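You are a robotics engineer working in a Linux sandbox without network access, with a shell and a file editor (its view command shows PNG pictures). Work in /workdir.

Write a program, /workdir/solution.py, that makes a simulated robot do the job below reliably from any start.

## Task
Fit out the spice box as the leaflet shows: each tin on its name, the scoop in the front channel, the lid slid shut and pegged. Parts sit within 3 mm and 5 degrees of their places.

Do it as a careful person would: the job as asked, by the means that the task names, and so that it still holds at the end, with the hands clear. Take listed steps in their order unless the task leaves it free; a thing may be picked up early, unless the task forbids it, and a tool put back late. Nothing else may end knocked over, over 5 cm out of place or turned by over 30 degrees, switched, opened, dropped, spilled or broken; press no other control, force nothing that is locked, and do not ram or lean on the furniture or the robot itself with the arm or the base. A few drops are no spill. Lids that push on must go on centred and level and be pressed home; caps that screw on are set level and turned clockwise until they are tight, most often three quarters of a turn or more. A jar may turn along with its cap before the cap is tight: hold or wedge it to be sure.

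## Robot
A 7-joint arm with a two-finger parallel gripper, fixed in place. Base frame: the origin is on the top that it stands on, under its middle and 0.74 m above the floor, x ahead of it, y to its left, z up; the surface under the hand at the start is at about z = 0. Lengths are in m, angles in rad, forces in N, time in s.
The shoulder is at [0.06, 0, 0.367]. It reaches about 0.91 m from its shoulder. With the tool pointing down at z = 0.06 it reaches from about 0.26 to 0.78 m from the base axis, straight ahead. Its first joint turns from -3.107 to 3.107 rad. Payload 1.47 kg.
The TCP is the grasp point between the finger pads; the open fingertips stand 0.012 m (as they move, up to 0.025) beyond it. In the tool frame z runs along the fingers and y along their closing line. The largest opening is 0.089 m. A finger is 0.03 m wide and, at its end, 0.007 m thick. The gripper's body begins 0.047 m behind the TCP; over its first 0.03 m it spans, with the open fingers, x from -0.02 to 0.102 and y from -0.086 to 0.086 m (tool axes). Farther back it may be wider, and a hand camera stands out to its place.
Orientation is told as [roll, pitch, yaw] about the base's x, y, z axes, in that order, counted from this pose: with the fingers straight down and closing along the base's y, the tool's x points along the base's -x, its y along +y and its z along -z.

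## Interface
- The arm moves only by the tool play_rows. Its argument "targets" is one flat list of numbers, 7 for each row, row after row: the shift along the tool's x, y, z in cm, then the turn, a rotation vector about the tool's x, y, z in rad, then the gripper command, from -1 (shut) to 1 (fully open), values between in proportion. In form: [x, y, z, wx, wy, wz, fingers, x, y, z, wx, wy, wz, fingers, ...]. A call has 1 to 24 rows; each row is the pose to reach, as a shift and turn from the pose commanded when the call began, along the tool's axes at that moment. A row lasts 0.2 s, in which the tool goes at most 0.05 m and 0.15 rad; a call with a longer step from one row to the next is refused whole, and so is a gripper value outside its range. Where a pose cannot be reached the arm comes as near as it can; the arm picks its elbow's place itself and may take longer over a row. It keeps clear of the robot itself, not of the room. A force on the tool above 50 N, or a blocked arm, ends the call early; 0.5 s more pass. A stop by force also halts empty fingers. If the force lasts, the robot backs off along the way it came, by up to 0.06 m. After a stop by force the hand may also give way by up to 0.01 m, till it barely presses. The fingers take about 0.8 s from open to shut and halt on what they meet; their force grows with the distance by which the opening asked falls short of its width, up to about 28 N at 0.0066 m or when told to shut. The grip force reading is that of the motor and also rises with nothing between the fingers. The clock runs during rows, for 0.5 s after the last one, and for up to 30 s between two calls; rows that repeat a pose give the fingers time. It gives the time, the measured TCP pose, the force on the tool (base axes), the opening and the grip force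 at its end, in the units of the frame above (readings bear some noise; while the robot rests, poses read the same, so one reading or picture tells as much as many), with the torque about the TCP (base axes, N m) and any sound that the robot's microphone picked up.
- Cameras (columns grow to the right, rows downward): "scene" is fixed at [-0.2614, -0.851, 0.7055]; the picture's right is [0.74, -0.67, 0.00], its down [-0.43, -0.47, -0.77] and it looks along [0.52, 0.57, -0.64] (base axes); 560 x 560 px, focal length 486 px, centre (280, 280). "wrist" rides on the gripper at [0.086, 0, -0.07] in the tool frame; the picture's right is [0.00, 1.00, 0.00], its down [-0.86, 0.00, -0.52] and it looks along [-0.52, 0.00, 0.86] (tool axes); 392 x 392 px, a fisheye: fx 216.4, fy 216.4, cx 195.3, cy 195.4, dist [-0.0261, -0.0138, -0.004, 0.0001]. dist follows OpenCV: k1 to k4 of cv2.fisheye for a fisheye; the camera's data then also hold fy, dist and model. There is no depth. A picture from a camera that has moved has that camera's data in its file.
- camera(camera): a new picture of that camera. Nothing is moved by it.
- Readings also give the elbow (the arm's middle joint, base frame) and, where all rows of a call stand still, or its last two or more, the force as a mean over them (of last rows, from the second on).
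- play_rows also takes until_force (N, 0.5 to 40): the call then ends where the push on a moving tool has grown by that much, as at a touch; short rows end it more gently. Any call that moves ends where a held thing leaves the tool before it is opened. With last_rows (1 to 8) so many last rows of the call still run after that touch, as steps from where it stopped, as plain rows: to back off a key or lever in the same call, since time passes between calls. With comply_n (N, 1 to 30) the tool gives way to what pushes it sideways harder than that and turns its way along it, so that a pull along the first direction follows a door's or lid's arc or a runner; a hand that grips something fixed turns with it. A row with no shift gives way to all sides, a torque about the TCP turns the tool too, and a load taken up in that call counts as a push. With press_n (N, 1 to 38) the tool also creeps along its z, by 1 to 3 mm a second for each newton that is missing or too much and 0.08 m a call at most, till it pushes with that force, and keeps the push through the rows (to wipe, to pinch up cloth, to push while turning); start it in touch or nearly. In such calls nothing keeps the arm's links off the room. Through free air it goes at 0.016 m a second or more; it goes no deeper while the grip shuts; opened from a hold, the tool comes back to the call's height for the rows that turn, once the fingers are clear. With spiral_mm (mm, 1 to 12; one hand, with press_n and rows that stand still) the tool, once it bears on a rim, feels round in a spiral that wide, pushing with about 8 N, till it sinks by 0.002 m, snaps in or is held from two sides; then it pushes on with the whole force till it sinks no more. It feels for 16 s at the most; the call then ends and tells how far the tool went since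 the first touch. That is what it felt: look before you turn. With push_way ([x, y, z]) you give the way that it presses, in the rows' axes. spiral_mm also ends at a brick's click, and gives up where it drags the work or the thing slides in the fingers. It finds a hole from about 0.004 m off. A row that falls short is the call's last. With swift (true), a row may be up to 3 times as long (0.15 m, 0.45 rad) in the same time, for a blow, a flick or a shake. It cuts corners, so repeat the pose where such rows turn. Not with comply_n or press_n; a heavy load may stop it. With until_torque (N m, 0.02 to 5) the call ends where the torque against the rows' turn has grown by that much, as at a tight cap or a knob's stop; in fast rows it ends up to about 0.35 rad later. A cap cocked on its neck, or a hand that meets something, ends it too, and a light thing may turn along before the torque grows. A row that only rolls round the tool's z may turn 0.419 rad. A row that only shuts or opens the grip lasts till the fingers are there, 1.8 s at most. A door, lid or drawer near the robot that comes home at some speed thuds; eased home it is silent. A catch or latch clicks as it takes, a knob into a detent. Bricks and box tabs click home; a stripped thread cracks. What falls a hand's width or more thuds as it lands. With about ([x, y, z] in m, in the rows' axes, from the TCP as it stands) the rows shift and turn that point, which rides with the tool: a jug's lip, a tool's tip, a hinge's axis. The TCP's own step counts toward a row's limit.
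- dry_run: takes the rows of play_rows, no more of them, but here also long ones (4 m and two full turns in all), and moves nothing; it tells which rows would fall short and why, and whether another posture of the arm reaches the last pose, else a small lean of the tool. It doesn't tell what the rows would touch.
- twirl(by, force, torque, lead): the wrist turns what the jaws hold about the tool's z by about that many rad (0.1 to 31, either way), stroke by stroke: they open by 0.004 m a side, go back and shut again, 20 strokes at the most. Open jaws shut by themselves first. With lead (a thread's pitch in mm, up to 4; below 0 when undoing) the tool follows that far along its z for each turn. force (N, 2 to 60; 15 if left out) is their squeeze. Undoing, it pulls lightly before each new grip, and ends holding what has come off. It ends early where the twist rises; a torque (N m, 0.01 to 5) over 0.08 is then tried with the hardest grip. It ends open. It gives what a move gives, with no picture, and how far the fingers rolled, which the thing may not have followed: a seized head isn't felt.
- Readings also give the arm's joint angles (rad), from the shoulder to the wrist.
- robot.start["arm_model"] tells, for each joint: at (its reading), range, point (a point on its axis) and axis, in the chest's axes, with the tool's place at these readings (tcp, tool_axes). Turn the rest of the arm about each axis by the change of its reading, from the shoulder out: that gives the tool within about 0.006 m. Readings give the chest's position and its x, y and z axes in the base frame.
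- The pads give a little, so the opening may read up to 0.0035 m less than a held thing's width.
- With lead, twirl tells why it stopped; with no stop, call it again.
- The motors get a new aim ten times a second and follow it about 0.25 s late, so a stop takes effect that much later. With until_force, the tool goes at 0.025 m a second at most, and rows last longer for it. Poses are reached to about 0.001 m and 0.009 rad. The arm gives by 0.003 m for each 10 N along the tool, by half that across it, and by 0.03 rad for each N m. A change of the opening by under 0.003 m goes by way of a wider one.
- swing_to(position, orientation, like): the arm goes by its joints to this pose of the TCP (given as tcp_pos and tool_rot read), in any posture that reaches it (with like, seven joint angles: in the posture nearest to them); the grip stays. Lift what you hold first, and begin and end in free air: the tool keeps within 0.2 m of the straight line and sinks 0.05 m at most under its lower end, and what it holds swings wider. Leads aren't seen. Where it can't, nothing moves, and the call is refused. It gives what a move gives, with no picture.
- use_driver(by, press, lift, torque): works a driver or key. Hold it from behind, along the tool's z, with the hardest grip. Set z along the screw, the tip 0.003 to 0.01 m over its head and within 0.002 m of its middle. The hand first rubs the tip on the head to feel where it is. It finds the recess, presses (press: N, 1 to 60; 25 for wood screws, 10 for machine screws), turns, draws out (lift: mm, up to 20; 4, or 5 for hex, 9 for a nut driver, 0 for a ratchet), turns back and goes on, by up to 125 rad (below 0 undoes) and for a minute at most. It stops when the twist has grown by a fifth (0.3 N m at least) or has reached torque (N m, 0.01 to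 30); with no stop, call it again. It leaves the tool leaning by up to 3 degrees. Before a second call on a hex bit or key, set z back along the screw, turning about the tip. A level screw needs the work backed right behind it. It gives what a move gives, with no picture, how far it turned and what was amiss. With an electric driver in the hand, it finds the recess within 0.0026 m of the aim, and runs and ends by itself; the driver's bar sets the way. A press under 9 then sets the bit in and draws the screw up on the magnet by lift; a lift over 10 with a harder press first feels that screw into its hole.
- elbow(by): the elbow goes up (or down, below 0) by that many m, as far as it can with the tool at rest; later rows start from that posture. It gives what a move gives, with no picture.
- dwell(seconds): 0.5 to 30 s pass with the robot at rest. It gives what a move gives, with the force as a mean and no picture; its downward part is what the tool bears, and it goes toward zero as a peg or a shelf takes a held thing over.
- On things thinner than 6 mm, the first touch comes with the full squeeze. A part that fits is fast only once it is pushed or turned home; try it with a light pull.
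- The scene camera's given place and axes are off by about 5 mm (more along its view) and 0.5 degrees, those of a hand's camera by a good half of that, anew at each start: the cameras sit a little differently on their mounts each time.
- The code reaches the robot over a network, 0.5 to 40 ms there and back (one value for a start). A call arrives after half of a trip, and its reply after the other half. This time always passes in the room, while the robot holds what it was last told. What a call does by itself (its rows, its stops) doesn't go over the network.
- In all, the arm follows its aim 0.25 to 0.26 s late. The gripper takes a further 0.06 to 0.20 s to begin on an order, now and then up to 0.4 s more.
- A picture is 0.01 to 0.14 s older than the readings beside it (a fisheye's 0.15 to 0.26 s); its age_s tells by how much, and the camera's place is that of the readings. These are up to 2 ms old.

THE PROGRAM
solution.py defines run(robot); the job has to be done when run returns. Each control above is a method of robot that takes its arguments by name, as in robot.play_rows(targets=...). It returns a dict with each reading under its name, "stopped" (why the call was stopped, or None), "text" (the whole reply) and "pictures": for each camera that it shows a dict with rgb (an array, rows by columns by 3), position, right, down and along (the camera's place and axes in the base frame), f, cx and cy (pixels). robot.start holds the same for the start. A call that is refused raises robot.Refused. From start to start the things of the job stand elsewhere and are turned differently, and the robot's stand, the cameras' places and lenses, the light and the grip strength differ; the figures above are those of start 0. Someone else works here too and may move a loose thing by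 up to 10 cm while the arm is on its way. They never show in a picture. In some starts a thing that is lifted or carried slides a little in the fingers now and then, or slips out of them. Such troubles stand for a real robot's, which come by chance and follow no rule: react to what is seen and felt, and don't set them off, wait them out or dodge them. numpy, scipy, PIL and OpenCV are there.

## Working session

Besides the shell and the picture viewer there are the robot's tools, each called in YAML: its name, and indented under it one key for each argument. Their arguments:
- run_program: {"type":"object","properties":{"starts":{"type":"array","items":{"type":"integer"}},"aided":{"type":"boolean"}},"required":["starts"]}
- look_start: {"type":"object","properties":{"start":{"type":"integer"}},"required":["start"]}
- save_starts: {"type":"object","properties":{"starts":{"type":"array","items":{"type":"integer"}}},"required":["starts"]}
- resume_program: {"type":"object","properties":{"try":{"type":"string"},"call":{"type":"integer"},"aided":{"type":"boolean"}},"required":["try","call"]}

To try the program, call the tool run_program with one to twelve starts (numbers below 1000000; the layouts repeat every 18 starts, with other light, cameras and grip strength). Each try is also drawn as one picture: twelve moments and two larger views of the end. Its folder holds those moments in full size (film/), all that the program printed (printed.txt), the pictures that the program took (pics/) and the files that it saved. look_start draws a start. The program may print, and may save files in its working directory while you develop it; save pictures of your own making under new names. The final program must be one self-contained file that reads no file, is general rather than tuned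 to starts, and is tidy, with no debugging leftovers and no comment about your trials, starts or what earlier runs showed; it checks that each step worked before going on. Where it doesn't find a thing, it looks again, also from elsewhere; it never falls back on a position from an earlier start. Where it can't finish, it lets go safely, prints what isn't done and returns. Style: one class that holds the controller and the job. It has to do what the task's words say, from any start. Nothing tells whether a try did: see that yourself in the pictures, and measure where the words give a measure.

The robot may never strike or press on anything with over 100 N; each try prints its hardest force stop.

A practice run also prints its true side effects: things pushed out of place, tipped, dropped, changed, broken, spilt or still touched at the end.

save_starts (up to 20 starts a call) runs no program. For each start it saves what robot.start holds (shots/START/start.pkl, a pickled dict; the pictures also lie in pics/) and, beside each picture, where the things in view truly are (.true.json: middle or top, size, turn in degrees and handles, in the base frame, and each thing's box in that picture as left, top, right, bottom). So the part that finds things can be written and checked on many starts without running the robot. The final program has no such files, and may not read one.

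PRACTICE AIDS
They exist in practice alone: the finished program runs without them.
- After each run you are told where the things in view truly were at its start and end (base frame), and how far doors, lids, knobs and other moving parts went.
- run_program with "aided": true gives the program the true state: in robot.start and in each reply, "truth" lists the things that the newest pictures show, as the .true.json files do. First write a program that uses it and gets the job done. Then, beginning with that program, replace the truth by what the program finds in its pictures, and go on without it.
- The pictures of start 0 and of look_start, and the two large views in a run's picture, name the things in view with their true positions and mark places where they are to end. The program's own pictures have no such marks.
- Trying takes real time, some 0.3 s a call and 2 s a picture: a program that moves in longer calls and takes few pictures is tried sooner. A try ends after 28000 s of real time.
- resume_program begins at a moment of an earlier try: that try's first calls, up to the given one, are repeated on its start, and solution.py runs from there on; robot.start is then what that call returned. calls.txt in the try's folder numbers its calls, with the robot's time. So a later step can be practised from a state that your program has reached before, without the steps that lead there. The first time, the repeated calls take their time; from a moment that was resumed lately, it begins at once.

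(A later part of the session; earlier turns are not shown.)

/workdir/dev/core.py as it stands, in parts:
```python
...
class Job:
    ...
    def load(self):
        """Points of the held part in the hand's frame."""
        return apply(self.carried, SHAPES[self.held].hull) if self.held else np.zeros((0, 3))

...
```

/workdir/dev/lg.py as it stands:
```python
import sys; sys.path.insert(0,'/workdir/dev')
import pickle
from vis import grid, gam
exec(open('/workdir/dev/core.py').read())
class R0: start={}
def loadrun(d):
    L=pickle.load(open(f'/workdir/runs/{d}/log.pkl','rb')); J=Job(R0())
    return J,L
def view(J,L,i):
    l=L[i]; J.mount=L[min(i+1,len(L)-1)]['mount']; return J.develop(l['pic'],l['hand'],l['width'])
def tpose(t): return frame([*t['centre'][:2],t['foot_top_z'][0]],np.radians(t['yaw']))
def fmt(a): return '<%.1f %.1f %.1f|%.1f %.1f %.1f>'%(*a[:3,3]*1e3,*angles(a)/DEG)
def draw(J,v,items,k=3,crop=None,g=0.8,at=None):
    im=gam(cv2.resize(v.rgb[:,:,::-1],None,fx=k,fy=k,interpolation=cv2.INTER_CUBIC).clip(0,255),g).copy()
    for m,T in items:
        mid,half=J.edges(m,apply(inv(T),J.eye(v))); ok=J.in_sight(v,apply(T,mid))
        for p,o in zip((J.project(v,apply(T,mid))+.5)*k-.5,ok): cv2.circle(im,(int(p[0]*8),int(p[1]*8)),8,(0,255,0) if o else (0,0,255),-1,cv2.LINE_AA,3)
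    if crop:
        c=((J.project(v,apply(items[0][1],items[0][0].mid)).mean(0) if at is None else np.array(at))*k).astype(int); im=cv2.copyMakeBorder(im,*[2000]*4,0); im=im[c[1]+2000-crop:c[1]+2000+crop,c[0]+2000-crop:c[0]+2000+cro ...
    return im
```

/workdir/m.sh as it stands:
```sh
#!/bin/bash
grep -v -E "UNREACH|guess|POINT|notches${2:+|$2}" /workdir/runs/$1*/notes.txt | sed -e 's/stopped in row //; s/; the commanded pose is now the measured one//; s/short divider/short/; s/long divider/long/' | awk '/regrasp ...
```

```bash
cd /workdir; sed -n 331,649p src/job.py; cat dev/devrun.py
```

```text
            else:
                self.drag_clear(name, pose, near)
            pose, views = (pose, []) if self.ceiling else self.find(name)
        raise Trouble(f'the {name} could not be turned the right way up')

    # ------------------------------------------------------------- the fitting

    def feel_down(self, seat, depth, step):
        """Lower the held part to within a depth of its seat; where it catches, try a few steps to each side."""
        ring_out = [(0, 1), (0, -1), (1, 0), (-1, 0), (1, 1), (-1, -1), (-1, 1), (1, -1), (0, 2), (0, -2), (2, 0), (-2, 0)]
        aim, lowest = seat, 1.0
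        while True:
            self.touch(self.hand_for(frame((0, 0, depth - 0.004 if depth > 0.02 else -0.005)) @ aim), 1.2, 0.002)
            left = self.depth_left(seat)
            self.note('down', self.held, inv(seat) @ self.held_pose())
            if left < depth:
                return aim
            if left < lowest - 0.002:
                lowest, centre, nudges = left, aim, list(ring_out)
            if not nudges:
                raise Trouble(f'the {self.held} does not go in')
            aim = mm(*step * seat[:2, :2] @ nudges.pop(0)) @ centre
            self.move(frame((0, 0, 0.0025)) @ self.hand)
            self.settle(self.hand_for(frame((0, 0, left + 0.0025)) @ aim))

    def gauge(self, name, seat):
        """Feel how a divider sits in the fingers, against the low wall and the high wall that it goes between."""
        way, reach, low, gap = {'long divider': ((-1, 0, 0), 82.3, 58, 0.75), 'short divider': ((0, 1, 0), 54, 54, 0.55)}[name]
        way = np.array(way, float)

        def at(shift, z):
            return self.hand_for(mm(*way * shift + (0, 0, z - 10)) @ seat)

        def correct(change):
            self.carried = inv(self.hand) @ self.box @ change @ self.held_pose()

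        def drop(shift, z):
            """How much lower than thought the divider hangs where it comes down on a wall's top."""
            self.move(at(shift, 10 + self.depth_left(seat) / MM), step=0.01)
            if not self.touch(at(shift, z - 15), 1.0, 0.002):
                raise Trouble(f"the {name} did not meet the box's wall")
            return 10 + self.depth_left(seat) / MM - z

        for _ in range(3):
            back = drop(-10, low)
            if abs(back) < 1.2:
                break
            self.move(frame((0, 0, 0.03)) @ self.hand, step=0.01)
            front = drop(7, 69)
            middle = frame(self.held_pose()[:3, 3])
            correct(mm(z=-(front + back) / 2) @ middle @ twist(np.r_[0, 0, 0, np.cross((0, 0, 1), way) * (front - back) / (2 * reach - 8)]) @ inv(middle))
            self.note('gauge', round(back, 1), round(front, 1))
            self.move(at(7, 82), step=0.01)
        self.move(at(-10, low + 3))
        if not self.touch(at(8, low + 3), 0.7, 0.001):
            raise Trouble(f"the {name} did not meet the box's wall")
        shift = gap - (self.held_pose() - seat)[:3, 3] @ way / MM
        self.note('wall', round(back, 1), round(shift, 1))
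        correct(mm(*way * shift))
        self.settle(at(0, low + 3))

    def slot_in(self, name, seat):
        """Put a divider down between its ribs."""
        for aside in (0, 0.8, -0.8):
            self.line_up(mm(z=85) @ seat)
            self.gauge(name, seat @ mm(y=aside))
            aim = self.feel_down(seat @ mm(y=aside), 0.0455 if name == 'long divider' else 0.042, 0.7)
            for force in (3, 6, 10):
                self.touch(self.hand_for(mm(z=-3) @ aim), force)
                self.note('home', inv(seat) @ self.held_pose())
                if self.depth_left(seat) < 0.002:
                    return self.let_go()
            self.move(frame((0, 0, 0.085 - self.depth_left(seat))) @ self.hand, step=0.008)
        raise Trouble(f'the {name} does not go down')

    def set_down(self, aim):
        """Shift a part that stands near its seat right over it, and let it go."""
        self.move(mm(z=1.2) @ self.hand)
        self.settle(self.hand_for(frame((0, 0, self.depth_left(aim))) @ aim), 0.3 * MM)
        self.touch(mm(z=-3) @ self.hand, 1.2, 0.001)
        self.let_go()

    def lower_in(self, name, seat):
        """Lower a tin or the scoop into the box until it stands."""
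        self.line_up(mm(z=75 if name in TINS else 48) @ seat)
        self.settle(self.hand_for(mm(z=54 if name in TINS else 26) @ seat), 0.6 * MM)
        aim = self.feel_down(seat, 0.008, 1.5 if name in TINS else 0.8)
        if np.abs((self.held_pose() - aim)[:2, 3]).max() > 0.6 * MM:
            self.set_down(aim)
        else:
            self.let_go()

    def in_groove(self):
        """Whether the hand holds the lid with its nose in the box."""
        x, y, z = self.held_pose()[:3, 3]
        return self.held == 'lid' and -0.005 < x < RUN_UP - 0.005 and abs(y) < 0.008 and 0.05 < z < 0.066

    def start_lid(self, seat):
        """Bring the lid in between the side walls with its nose dipped, let the low wall lift it level, and push it into the groove."""
        def at(out, up):
            return frame((out, 0, up * MM)) @ seat

        for up in (4.5, 7, 2.5, 4.5):
            self.move(frame((0, 0, max(0, 0.015 - self.depth_left(seat)))) @ self.hand, step=0.008)
            self.line_up(at(RUN_UP, 16))
            knob, nose = apply(self.carried, MM * np.array([(0, 0, 20), (-90, 0, 0)]))
            dip = frame(knob, pitch=np.copysign(3.5 * DEG, nose[0])) @ frame(-knob)
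            self.settle(self.hand_for(at(RUN_UP, up + 5.5)) @ dip)
            self.touch(self.hand_for(at(0.172, up + 5.5)) @ dip, 8, 0.002)
            self.note('porch', inv(seat) @ self.held_pose(), self.state['ft_force'])
            if self.held_pose()[0, 3] - seat[0, 3] < 0.178:
                self.move(self.hand_for(at(0.172, 0)) @ dip, step=0.002)
                self.gripped = self.carried = inv(dip) @ self.carried
                self.touch(self.hand_for(at(0.135, 0.3)), 8, 0.002)
                view = self.look()
                self.track_box(view)
                level = self.carried
                self.check_hold(view)
                self.note('entered', inv(seat) @ self.held_pose(), self.state['ft_force'])
                if self.held_pose()[0, 3] - seat[0, 3] < 0.15 and tilt_of(self.held_pose()) < 4 * DEG:
                    self.carried = level
                    return
            self.touch(self.box @ frame((RUN_UP + 0.002 - self.held_pose()[0, 3], 0, 0)) @ inv(self.box) @ self.hand, 14, 0.004)
        raise Trouble('the lid does not enter its groove')

    def slide_lid(self, seat):
        """Slide the lid home, following the box if that gives way."""
        if not self.in_groove():
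            self.start_lid(seat)
        for _ in range(6):
            out = self.held_pose()[0, 3] - seat[0, 3]
            goal = max(out - 0.062, -0.003) if out < 0.03 else max(out - 0.062, 0.015)
            step = frame((seat[0, 3] + goal - self.held_pose()[0, 3], -self.held_pose()[1, 3], 0))
            self.touch(self.box @ step @ inv(self.box) @ self.hand, 12, 0.004)
            self.track_box(self.look())
            self.note('slide', inv(seat) @ self.held_pose(), self.box, self.state['ft_force'])
            if goal < 0 and self.held_pose()[0, 3] - seat[0, 3] < 0.002:
                break
        self.let_go()

    def push_peg(self, seat):
        """Feel the peg's height on the lid, then put it through the lid into the box's hole."""
        self.line_up(mm(-10, 0, 50) @ seat)
        if not self.touch(self.hand_for(mm(-10, 0, 12) @ seat), 1.0, 0.002):
            raise Trouble('the peg did not meet the lid')
        self.carried = inv(self.hand) @ frame((0, 0, 0.02 - self.depth_left(seat))) @ self.hand @ self.carried
        self.move(self.hand_for(mm(-10, 0, 23) @ seat))
        self.settle(self.hand_for(mm(z=23) @ seat), 0.3 * MM)
        aim = self.feel_down(seat, 0.017, 1.2)
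        for force in (3, 8, 15):
            self.touch(self.hand_for(mm(z=-2) @ aim), force, 0.002)
            self.note('peg', inv(seat) @ self.held_pose(), self.state['ft_force'])
            if self.depth_left(seat) < 0.002:
                break
        if self.depth_left(seat) > 0.008:
            raise Trouble('the peg does not go in')
        self.let_go()

    def press(self, point, force, shift=(0, 0, 0)):
        """Press the shut fingertips on a point of the box's frame and drag them by a shift; returns how much higher than the point they bore."""
        stands = [self.box @ frame(point, yaw) @ mm(z=finger_reach(0)) for yaw in (0, np.pi)]
        goal = min(stands, key=lambda T: self.strain(T) + 0.1 * turn_of(inv(self.hand) @ T))
        self.opening = 0.0
        self.travel(goal @ mm(z=45))
        self.settle(goal @ mm(z=12))
        self.touch(goal @ mm(z=-3), force, 0.002)
        high = (self.hand - goal)[2, 3]
        self.note('press', round(high / MM, 1), np.round(np.array(shift) / MM, 1), self.state['ft_force'])
        if np.any(shift) and high < 0.004:
            end = frame(self.box[:3, :3] @ shift) @ self.hand
            self.play([self.hand] * 4 + self.route([end], step=0.0015)[:18] + [end] * 2, press_n=force)
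        self.move(self.hand @ mm(z=50), step=0.012)
        return high

    def seated(self, name, place):
        """Look at a part's place; how far the part lies from it in the box's frame, or None if it is not there."""
        model = SHAPES[name]
        self.fitted.append((model, place))
        try:
            for _ in range(2):
                view = self.look_at(apply(self.box @ place, model.middle), angles(self.hand)[0], 0.19 if name in ('lid', 'long divider') else 0.15, 8)
                if self.see_box(view):
                    break
        finally:
            self.fitted.pop()
        others = [(SHAPES['box'], self.box)] + self.contents()
        if name == 'scoop':
            fits = [self.fit(model, self.greyest(self.box @ place, view), [view], (0.2, 0.2, 0.2, 0, 0, 2), others, reaches=(2, 1.5))]
        else:
            fits = [self.fit(model, self.box @ mm(x) @ place, [view], (2, 2, 0.5, 0, 0, 2 * bool(model.period)), others, reaches=(4, 3, 2, 1.5))
                    for x in ((0, 4, 8) if name == 'lid' else (0,))]
        (edges, paints), T = max(((self.support(model, T, [view], others), T) for T in fits), key=lambda f: f[0][0])
        self.note('seated', name, round(edges, 2), round(paints, 2), inv(self.box @ place) @ T)
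        return (inv(self.box) @ T - place)[:3, 3] * (1, 1, 0) if edges > 0.45 and (paints > 0.25 or 'divider' in name) else None

    def make_good(self, name, place, seat):
        """Check that a part is in its place, and bring it there if it is a little off."""
        if name == 'peg':
            if abs(self.press(apply(place, np.array([0, 0, 36 * MM])), 8) + 0.001) > 0.003:
                raise Trouble('the peg is not home')
            return
        for tries_left in (2, 1, 0):
            off = self.seated(name, place)
            if off is None:
                raise Trouble(f'the {name} is not in its place')
            if 'divider' in name or np.linalg.norm(off) < (0.0018 if tries_left else 0.0028):
                return
            if tries_left and name == 'scoop':
                self.press(apply(place, MM * np.array([-25, 1, 12])) + (off[0], 1.5 * max(0, off[1]), 0), 4, -1.35 * off)
            elif tries_left:
                self.take(name, self.box @ frame(off) @ seat, self.grasp)
                (self.slide_lid if name == 'lid' else self.set_down)(seat)
        raise Trouble(f'the {name} does not stay in its place')

    def make_room(self):
        """If the robot's plate or column is in the way of the lid's run-up, slide the box round until it is not."""
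        rim = MM * np.array([p for p in lattice(np.linspace(-96, 96, 13), np.linspace(-81, 81, 11), [0]) if abs(p[0]) > 95 or abs(p[1]) > 80])

        def room(T):
            start = T @ frame((RUN_UP + 0.002, 0, 0))
            return min(plate_gap(apply(start, rim * (0.98, 0.93, 1))), radius(start[:3, 3]) - 0.18)

        for _ in range(3):
            if room(self.box) > 0.006:
                return
            middle, yaw = self.box[:3, 3], angles(self.box)[0]
            gap = self.free_table([self.look_at(middle, bearing(middle) + turn * DEG, 0.3, 5) for turn in (90, 180, 270)] + self.overview, 'box')
            shifts = lattice(np.arange(-0.12, 0.121, 0.01), np.arange(-0.12, 0.121, 0.01), np.arange(-120, 121, 6) * DEG)
            for dx, dy, turn in sorted(shifts, key=lambda s: np.hypot(s[0], s[1]) + 0.1 * abs(s[2])):
                way = [frame(middle + np.array([dx, dy, 0]) * min(1, 2 * s), yaw + turn * s * s) for s in np.linspace(1, 0.125, 8)][::-1]
                if room(way[-1]) > 0.022 and all(gap(apply(T, rim)).min() > 0.006 and plate_gap(apply(T, rim)) > 0.004 for T in way):
                    break
            else:
                raise Trouble('there is no room to slide the lid in')
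            grips = [mm(-3.5, y, 78, turn) for y in (-76, 76) for turn in (0, 180)]
            grip = min(grips, key=lambda g: max(self.strain(T @ g) for T in [self.box] + way) + 20 * max(0, 0.09 - plate_gap((self.box @ g)[None, :3, 3])))
            self.note('room', way[-1], grip)
            self.opening = 0.02
            self.travel(self.box @ grip @ mm(z=60))
            before = self.box
            if not self.see_box(self.look()) or np.linalg.norm((self.box - before)[:3, 3]) > 0.005:
                continue
            self.settle(self.box @ grip @ mm(z=22))
            if not self.touch(self.box @ grip, 5):
                self.fingers(0)
                for T in way:
                    self.move(T @ grip, step=0.008)
                self.box = way[-1]
                self.fingers(0.02)
            self.move(self.hand @ mm(z=50), step=0.015)
            self.see_box(self.look_at(self.box[:3, 3], angles(self.hand)[0], 0.2))
            self.note('moved', self.box)

    def fit_part(self, name, place):
        if name == 'lid':
            self.make_room()
        seat = self.fetch(name, place)
        if name == 'lid':
            self.slide_lid(seat)
        elif name == 'peg':
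            self.push_peg(seat)
        elif 'divider' in name:
            self.slot_in(name, seat)
        else:
            self.lower_in(name, seat)
        self.make_good(name, place, seat)
        self.fitted.append((SHAPES[name], place))
        self.last_seen, self.blocked = None, []

    def recover(self, place):
        """Draw the hand back and empty it."""
        if self.held and self.in_groove():
            self.touch(self.box @ frame((RUN_UP + 0.002 - self.held_pose()[0, 3], 0, 0)) @ inv(self.box) @ self.hand, 14, 0.004)
        if not self.held and self.opening == 0 and self.state['width'] > 0.002:
            self.fingers(min(self.state['width'] + 0.006, OPEN))
        if not self.held:
            self.go(self.hand @ mm(z=30), step=0.012)
        self.go(frame((0, 0, max(0.0, self.clear_height(self.hand) - self.hand[2, 3]))) @ self.hand, step=0.012)
        if self.held:
            self.set_aside(self.held, place)

    def prepare(self):
        views = self.survey()
        self.find_box(views, calibrate=True)
        self.find_walls(views)
        self.take_stock(views)
        self.make_room()

    def persist(self, action, place=None, tries=5):
        """Do one step, starting it afresh after a mishap; True once it has worked."""
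        for _ in range(tries):
            try:
                action()
                return True
            except (Trouble, self.robot.Refused) as trouble:
                print(f'Mishap: {trouble}.')
                self.note('TROUBLE', trouble)
            for _ in range(2):
                try:
                    self.recover(place)
                    break
                except (Trouble, self.robot.Refused) as trouble:
                    print(f'Mishap: {trouble}.')
                    self.note('TROUBLE', trouble)
        return False

    def run(self):
        if self.fitted or self.persist(self.prepare):
            for name, place in STEPS[len(self.fitted):]:
                self.checkpoint()
                if not self.persist(lambda: self.fit_part(name, place), place):
                    break
        with suppress(Trouble, self.robot.Refused):
            if self.held:
                self.touch(frame((0, 0, -self.hand[2, 3])) @ self.hand, 2, 0.005)
                self.let_go(self.grasp.wide)
            self.go(frame((0, 0, 0.08)) @ self.hand)
        left = [name for name, _ in STEPS[len(self.fitted):]]
        print('Not done: ' + ', '.join(left) + '.' if left else 'The spice box is fitted out, shut and pegged.')

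import pickle, traceback, os, warnings
warnings.filterwarnings('ignore',message='Gimbal')
class Proxy:
    def __init__(s,r): s._r=r; s.n=0; s.start=r.start; s.Refused=r.Refused
    def __getattr__(s,k):
        f=getattr(s._r,k)
        def g(**a):
            s.n+=1; r=f(**a)
            if k=='dry_run': s.dry=(len(a['targets'])//7,r['text'])
            return r
        return g
class Dev(Job):
    def __init__(s,robot):
        super().__init__(Proxy(robot)); s.log=[]; s.lines=[]; s.points={}; s.lost=0
    def fmt(s,a):
        if isinstance(a,np.ndarray) and a.shape==(4,4): return '<%.1f %.1f %.1f|%.1f %.1f %.1f>'%(*a[:3,3]*1e3,*angles(a)/DEG)
        return str(a)[:420].replace('\n',' ')
    def note(s,*a):
        if a[0] in ('grip','laid','STOP','hook') and tilt_of(s.hand)>0.3: a=a+('q',np.round(s.state['joint angles'],1))
        s.lines.append('%4.0f c%d v%d '%(s.state['t'],s.robot.n,len(s.log)-1)+' '.join(s.fmt(x) for x in a))
        if a[0]=='TROUBLE':
            s.checkpoint(); s.lost+=1
            if s.lost>=GIVE_UP: raise KeyboardInterrupt
    def checkpoint(s):
        s.points[s.robot.n]=dict({k:getattr(s,k) for k in 'opening mount box boards emptied held gripped carried last_seen grasp ceiling'.split()},
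            leaf=[T for _,T in s.room[:1]],nfit=len(s.fitted),over=[v.src for v in s.overview])
        s.points[s.robot.n].update(clipped=[(n,T) for m,T in s.clips for n in CLIPS if CLIPS[n] is m],emptied=list(s.emptied),parked=list(s.parked),blocked=list(s.blocked))
        s.note('POINT',len(s.fitted))
        if len(s.fitted)>=STOP_AT: raise KeyboardInterrupt
    def restore(s,run,call):
        P=pickle.load(open(f'/workdir/runs/{run}/points.pkl','rb'))[call]
        for k,v in P.items():
            if hasattr(s,k): setattr(s,k,v)
        s.room=[(SHAPES['leaflet'],T) for T in P['leaf']]; s.fitted=[(SHAPES[n],T) for n,T in STEPS[:P['nfit']]]
        s.clips=[(CLIPS[n],T) for n,T in P.get('clipped',CLIPPED)]
        s.overview=[s.dev(l) for l in P['over']]; s.robot.n=call; s.find_walls(s.overview[:4])
        s.emptied=[np.r_[p[:2],0] for p in s.emptied]
        if not isinstance(s.boards[0],tuple): s.boards=[(slab(125,130,9),frame(b*(1,1,0),angles(s.box)[0])) for b in s.boards]
    def dev(s,l):
        v=s.develop(l['pic'],l['hand'],l['width']); v.src=l; return v
    def play(s,poses,**o):
        try: return super().play(poses,**o)
        finally:
            st=s.state['stopped']
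            if st and 'changed by as much' not in st: s.note('STOP',st,s.hand)
            for k,v in s.state.items():
                if 'sound' in k or 'heard' in k: s.note('SOUND',v)
    def reachable(s,goals,opening):
        s.robot.dry=None; ok=super().reachable(goals,opening)
        if not ok: s.note('UNREACH',goals[-2],s.robot.dry)
        return ok
    def look(s):
        s.state=s.robot.dwell(seconds=0.6); r=s.robot.camera(camera='wrist'); pic=r['pictures']['wrist']
        s.log.append(dict(pic=pic,hand=s.hand,width=s.state['width'],q=s.state['joint angles'],truth=r.get('truth'),held=s.held,carried=s.carried,gripped=s.gripped,box=s.box,mount=s.mount,nfit=len(s.fitted),t=s.state['t']))
        if s.held and r.get('truth'):
            ts=[t for t in r['truth'] if s.held in t['name'] and (s.held!='lid' or 'peg' not in t['name'])]
            if ts:
                t=min(ts,key=lambda t:np.linalg.norm(np.array(t['centre'])-s.hand[:3,3])); E=s.hand@s.gripped
                c=apply(E,np.array([0,0,t['size'][2]/2]))
                s.note('truth',np.round(s.hand[:3,:3].T@(np.array(t['centre'])-c)*1e3,1),'tilt',t['tilt'],'exp %.0f'%(tilt_of(E)/DEG),'w %.1f'%(s.state['width']*1e3))
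        return s.dev(s.log[-1])
CLIPPED=[]; GIVE_UP=5; STOP_AT=99; RESUME=None
def run(robot):
    J=Dev(robot)
    try:
        if RESUME:
            J.restore(*RESUME)
            if J.held or J.last_seen is not None or J.hand[2,3]<0.11: J.recover(STEPS[len(J.fitted)][1])
        J.run()
    except KeyboardInterrupt: pass
    except Exception as e:
        J.lines.append(traceback.format_exc()); print('EXC',repr(e)[:200])
    print('fitted',len(J.fitted))
    open('notes.txt','w').write('\n'.join(J.lines)+'\n'); pickle.dump(J.log,open('log.pkl','wb')); pickle.dump(J.points,open('points.pkl','wb'))
```

```bash
cd /workdir; ./m.sh 034 | head -70; cat dev/p.py; cat dev/g1.py; cat dev/exp2.py
```

```text
 243 c174 v-1 STOP 1: the held thing left the tool <416.5 46.3 99.8|89.7 -0.1 -0.2>
 261 c188 v3 spot short 0.43 <417.4 23.1 12.4|-89.8 0.0 90.0>
 261 c188 v3 inspect short 0.76 <415.5 23.3 28.1|-90.0 0.1 110.6>
 261 c188 v3 regrasp 12.7 <-8.1 17.1 15.6|151.6 10.1 108.0> 0.0429 0.0549 #1
 298 c197 v3 grip short 0.0426 <1.4 -0.1 -0.8|0.0 -0.4 0.1> True q [ 0.3  0.5 -0.4  2.5  1.3  0.7  0.3]
 301 c201 v3 park 10.4 0.3 <539.6 -36.4 17.3|80.0 0.0 110.0> <558.1 -49.5 28.1|-100.4 -30.4 0.7>
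 324 c207 v3 laid <539.3 -36.3 18.2|80.3 -0.2 110.3> q [ 0.3  0.8 -0.2  1.9 -0.6  0.7 -0.8]
 348 c224 v7 spot short 0.88 <536.5 -34.2 2.4|81.2 0.0 90.0>
 348 c224 v7 regrasp 7.0 <-0.2 26.1 22.0|150.0 0.0 90.0> 0.044 0.056 #1
 377 c238 v7 grip short 0.0437 <-0.7 0.5 0.4|-0.3 -0.0 -0.3> False q [ 0.1  0.8  0.   1.9 -0.8  0.8 -0.7]
 379 c242 v7 park 4.9 10.0 <358.5 283.4 53.3|-129.9 -78.0 90.0> <357.9 317.0 59.4|50.1 48.0 0.0>
 417 c256 v7 laid <355.5 279.1 55.2|-129.1 -78.0 89.3> q [ 1.   1.  -0.2  1.4  0.1  1.6  3. ]
 422 c260 v7 regrasp 1.8 <26.7 0.0 31.0|0.0 50.0 0.0> 0.0048 0.0348 #1
 454 c272 v7 grip short 0.0169 <-0.2 -2.5 -1.4|1.3 0.2 -0.7> False q [ 1.2  0.4 -0.   2.4 -1.2  0.8 -0.2]
 454 c272 v7 TROUBLE the fingers did not close on the short
 477 c290 v11 spot short 0.35 <320.6 246.2 10.0|140.9 0.0 0.0>
 477 c290 v11 inspect short 0.45 <321.5 244.8 3.8|140.4 2.0 1.4>
 477 c290 v11 TROUBLE found no way to take the short
 522 c296 v12 spot short 0.91 <415.9 -115.5 10.0|90.0 0.0 0.0>
 522 c297 v12 take short 0.0 <416.0 -93.5 60.0|90.0 0.0 0.0>
 527 c301 v13 spot short 0.92 <415.9 -115.6 10.0|89.9 0.0 0.0>
 543 c311 v13 grip short 0.0048 <0.5 -0.1 0.9|-0.1 0.1 -0.1> False
 554 c318 v14 truth [-1.2 -0.5  0. ] tilt 0 exp 0 w 4.8
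 566 c325 v14 wall -0.6 -1.9
 574 c331 v14 down short <0.4 -0.1 38.4|0.1 0.0 -0.0>
 578 c333 v14 home <0.3 0.2 -0.6|0.1 0.0 -0.0>
 585 c340 v15 seated short 1.0 0.74 <0.6 -0.1 -0.1|0.1 0.0 0.0>
exec(open('/workdir/dev/lg.py').read())
# usage: p.py run i,j,k [k] [gamma] [cols]
J,L=loadrun(sys.argv[1]); k=float(sys.argv[3]) if len(sys.argv)>3 else 1.3; g=float(sys.argv[4]) if len(sys.argv)>4 else .7
ims=[]
for i in map(int,sys.argv[2].split(',')):
    v=view(J,L,i); im=gam(cv2.resize(v.rgb[:,:,::-1],None,fx=k,fy=k,interpolation=cv2.INTER_CUBIC).clip(0,255),g).copy(); cv2.putText(im,str(i),(8,22),0,.7,(0,0,255),2); ims.append(im)
cv2.imwrite('v/a.png',grid(ims,int(sys.argv[5]) if len(sys.argv)>5 else 3))
exec(open('/workdir/dev/lg.py').read())
exec(open('/workdir/dev/devrun.py').read())
import time
class R1: start={}; Refused=Exception
def restored(run,call):
    J=Dev(R1()); J.state={'t':0,'tcp_pos':[.3,0,.3],'tool_rot':[0,0,3.14]}; J.restore(run,call); return J
if __name__=='__main__':
  for run in sys.argv[1:]:
    P=pickle.load(open(f'/workdir/runs/{run}/points.pkl','rb')); call=min(c for c in P if P[c]['nfit']==11)
    J=restored(run,call); t=time.time()
    J.guesses('peg',J.overview,[T[:3,3] for _,T in J.boards],.3,4,False); print(run,time.time()-t); print('\n'.join(J.lines))
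class Dropper(Dev):
    left=None
    def play(s,poses,**o):
        if s.held and s.left is not None and not o:
            if s.left<len(poses)-1:
                k=s.left; s.left=None; rows=s.rows(poses[:k+2])
                for j in (k,k+1): rows[7*j+6]=2*(s.state['width']+0.012)/OPEN-1
                s.state=s.robot.play_rows(targets=rows); s.opening=s.state['width']; s.held=None
                raise Trouble('dropped')
            s.left=max(0,s.left-len(poses))
        return super().play(poses,**o)
    def look(s):
        if s.held and s.left is not None:
            s.left=0; s.play([s.hand]*2)
        return super().look()
def run(robot):
    J=Dropper(robot); rng=np.random.default_rng(int(abs(robot.start['truth'][0]['centre'][0])*1e4+SEED)); 
    try:
        J.prepare()
        for name,place in STEPS:
            drop=rng.random()<(PDIV if 'divider' in name else 0.85)
            J.left=int(rng.integers(5,34)) if drop else None
            J.last_seen=None
            try: J.fit_part(name,place)
            except Trouble as e:
                J.note('FAIL',name,e); J.left=None; J.recover(place)
                p=J.hand[:3,3]*(1,1,0)
                J.look_at(p,angles(J.hand)[0],0.25,5); J.log[-1]['tag']=('wide',name,p)
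                ts=[t for t in J.log[-1]['truth'] if name in t['name'] and (name!='lid' or 'peg' not in t['name'])]
                if not ts: J.note('NOT SEEN',name); continue
                t=min(ts,key=lambda t:np.linalg.norm(np.array(t['centre'])[:2]-p[:2]))
                J.note('LANDED',name,t['centre'],'tilt',t['tilt'],t['foot_top_z'],'from',np.round(p,3))
                p=np.r_[np.array(t['centre'][:2])+rng.normal(0,0.008,2),0.02]
                try:
                    for turn,slant,h in ((180,3,0.17),(110,27,0.14),(250,27,0.14)):
                        J.look_at(p,bearing(p)+turn*DEG,h,slant); J.log[-1]['tag']=('close',name,p)
                except Trouble as e: J.note('FAIL',e)
    except Exception as e:
        J.lines.append(traceback.format_exc()); print('EXC',repr(e)[:200])
    open('notes.txt','w').write('\n'.join(J.lines)+'\n'); pickle.dump(J.log,open('log.pkl','wb'))
SEED=1; PDIV=0.6
```

```bash
cd /workdir; python dev/p.py 034_start2 8,9,10,11 1.4 0.7 2; ls runs/034_start2 runs/034_start2/film; cat dev/lg.py
```

```text
runs/034_start2:
calls.txt
film
film.png
log.pkl
notes.txt
pics
points.pkl
printed.txt
solution.py

runs/034_start2/film:
00_239s.png
01_253s.png
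02_296s.png
03_314s.png
04_332s.png
05_376s.png
06_400s.png
07_444s.png
08_467s.png
09_508s.png
10_566s.png
11_585s.png
import sys; sys.path.insert(0,'/workdir/dev')
import pickle
from vis import grid, gam
exec(open('/workdir/dev/core.py').read())
class R0: start={}
def loadrun(d):
    L=pickle.load(open(f'/workdir/runs/{d}/log.pkl','rb')); J=Job(R0())
    return J,L
def view(J,L,i):
    l=L[i]; J.mount=L[min(i+1,len(L)-1)]['mount']; return J.develop(l['pic'],l['hand'],l['width'])
def tpose(t): return frame([*t['centre'][:2],t['foot_top_z'][0]],np.radians(t['yaw']))
def fmt(a): return '<%.1f %.1f %.1f|%.1f %.1f %.1f>'%(*a[:3,3]*1e3,*angles(a)/DEG)
def draw(J,v,items,k=3,crop=None,g=0.8,at=None):
    im=gam(cv2.resize(v.rgb[:,:,::-1],None,fx=k,fy=k,interpolation=cv2.INTER_CUBIC).clip(0,255),g).copy()
    for m,T in items:
        mid,half=J.edges(m,apply(inv(T),J.eye(v))); ok=J.in_sight(v,apply(T,mid))
        for p,o in zip((J.project(v,apply(T,mid))+.5)*k-.5,ok): cv2.circle(im,(int(p[0]*8),int(p[1]*8)),8,(0,255,0) if o else (0,0,255),-1,cv2.LINE_AA,3)
    if crop:
        c=((J.project(v,apply(items[0][1],items[0][0].mid)).mean(0) if at is None else np.array(at))*k).astype(int); im=cv2.copyMakeBorder(im,*[2000]*4,0); im=im[c[1]+2000-crop:c[1]+2000+crop,c[0]+2000-crop:c[0]+2000+crop]
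    return im
```

View /workdir/v/a.png

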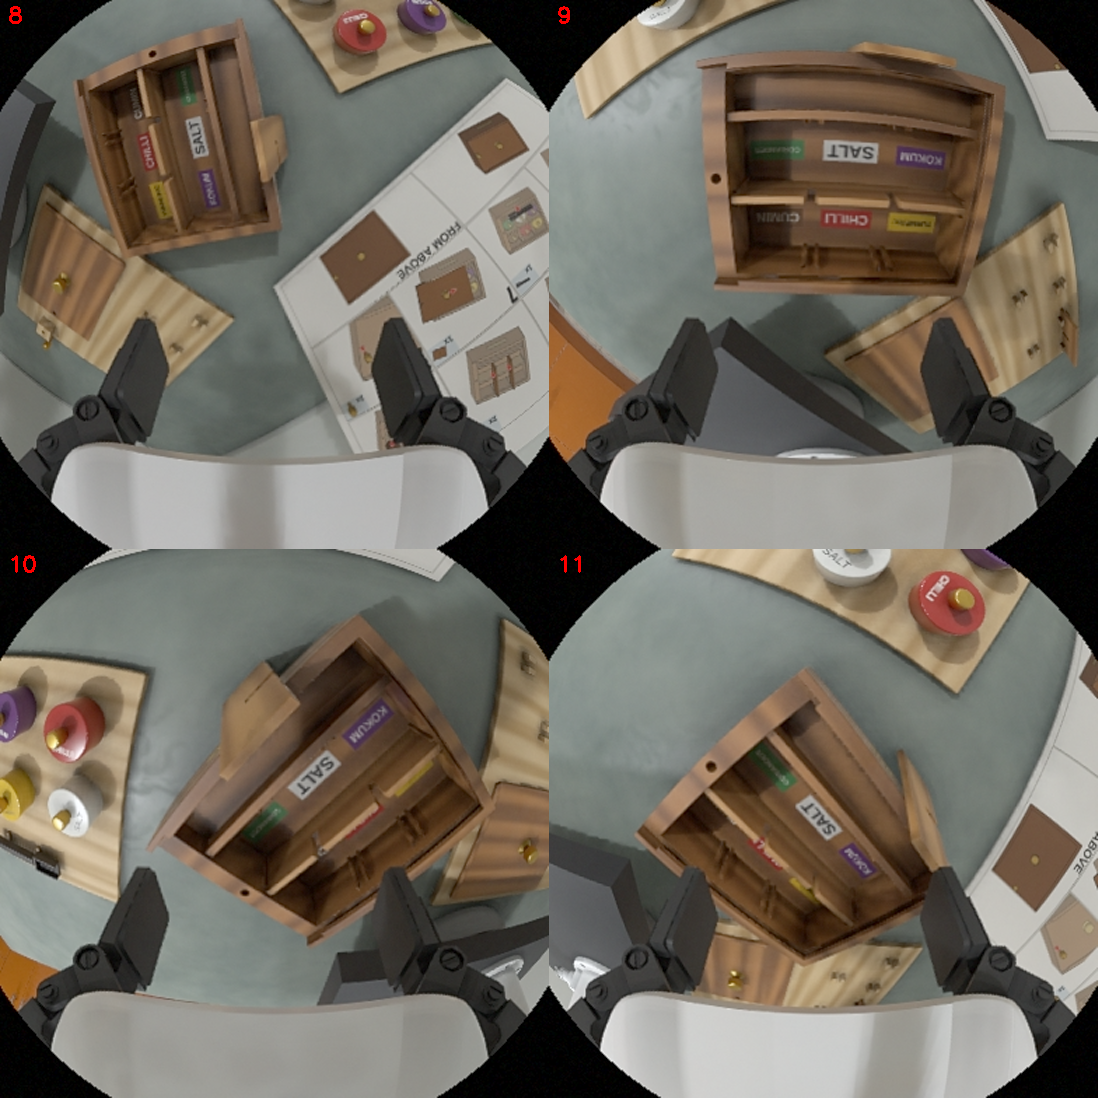

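```bash
cd /workdir; python -c "
import cv2,numpy as np
ims=[cv2.imread('runs/034_start2/film/'+n) for n in ('06_400s.png','07_444s.png','08_467s.png')]
print(ims[0].shape)
cv2.imwrite('v/a.png',np.hstack([cv2.resize(i,None,fx=.9,fy=.9) for i in ims]))
"; sed -n '256,275p' runs/034_start2/calls.txt | cut -c1-220; python - <<'E'
import pickle
L=pickle.load(open('/workdir/runs/034_start2/log.pkl','rb'))
for i in (7,8,9):
    for t in L[i]['truth']:
        if 'short' in t['name'] or t['name'].endswith('box'): print(i,{k:v for k,v in t.items() if k not in('box',)})
E
```

```text
(400, 640, 3)
256 417.1 s play_rows
257 418.6 s play_rows
258 419.5 s play_rows
259 420.7 s play_rows
260 421.5 s play_rows
261 424.9 s dry_run
262 427.4 s play_rows
263 431.9 s play_rows
264 436.7 s play_rows
265 438.9 s play_rows
266 441.3 s play_rows
267 442.4 s play_rows
268 443.6 s play_rows
269 446.5 s play_rows
270 447.4 s play_rows
271 453.0 s play_rows
272 453.9 s play_rows
273 455.0 s play_rows
274 455.9 s play_rows
275 457.1 s play_rows
7 {'name': 'spice box', 'centre': [0.269, 0.24, 0.035], 'size': [0.191, 0.161, 0.069], 'yaw': 140.0, 'tilt': 0, 'foot_top_z': [0.0, 0.069]}
7 {'name': 'short divider', 'centre': [0.559, -0.039, 0.003], 'size': [0.108, 0.005, 0.044], 'yaw': 81.0, 'tilt': 90, 'foot_top_z': [0.0, 0.005]}
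7 {'name': 'short divider', 'centre': [0.416, -0.117, 0.032], 'size': [0.108, 0.005, 0.044], 'yaw': -90.0, 'tilt': 0, 'foot_top_z': [0.01, 0.054]}
8 {'name': 'spice box', 'centre': [0.271, 0.242, 0.035], 'size': [0.191, 0.161, 0.069], 'yaw': 140.0, 'tilt': 0, 'foot_top_z': [0.0, 0.069]}
8 {'name': 'short divider', 'centre': [0.341, 0.295, 0.054], 'size': [0.108, 0.005, 0.044], 'yaw': -130.0, 'tilt': 90, 'foot_top_z': [0.0, 0.107]}
8 {'name': 'short divider', 'centre': [0.416, -0.117, 0.032], 'size': [0.108, 0.005, 0.044], 'yaw': -90.0, 'tilt': 0, 'foot_top_z': [0.01, 0.054]}
9 {'name': 'spice box', 'centre': [0.271, 0.242, 0.035], 'size': [0.191, 0.161, 0.069], 'yaw': 140.0, 'tilt': 0, 'foot_top_z': [0.0, 0.069]}
9 {'name': 'short divider', 'centre': [0.341, 0.295, 0.054], 'size': [0.108, 0.005, 0.044], 'yaw': -130.0, 'tilt': 90, 'foot_top_z': [0.0, 0.107]}
9 {'name': 'short divider', 'centre': [0.416, -0.117, 0.032], 'size': [0.108, 0.005, 0.044], 'yaw': -90.0, 'tilt': 0, 'foot_top_z': [0.01, 0.054]}
```

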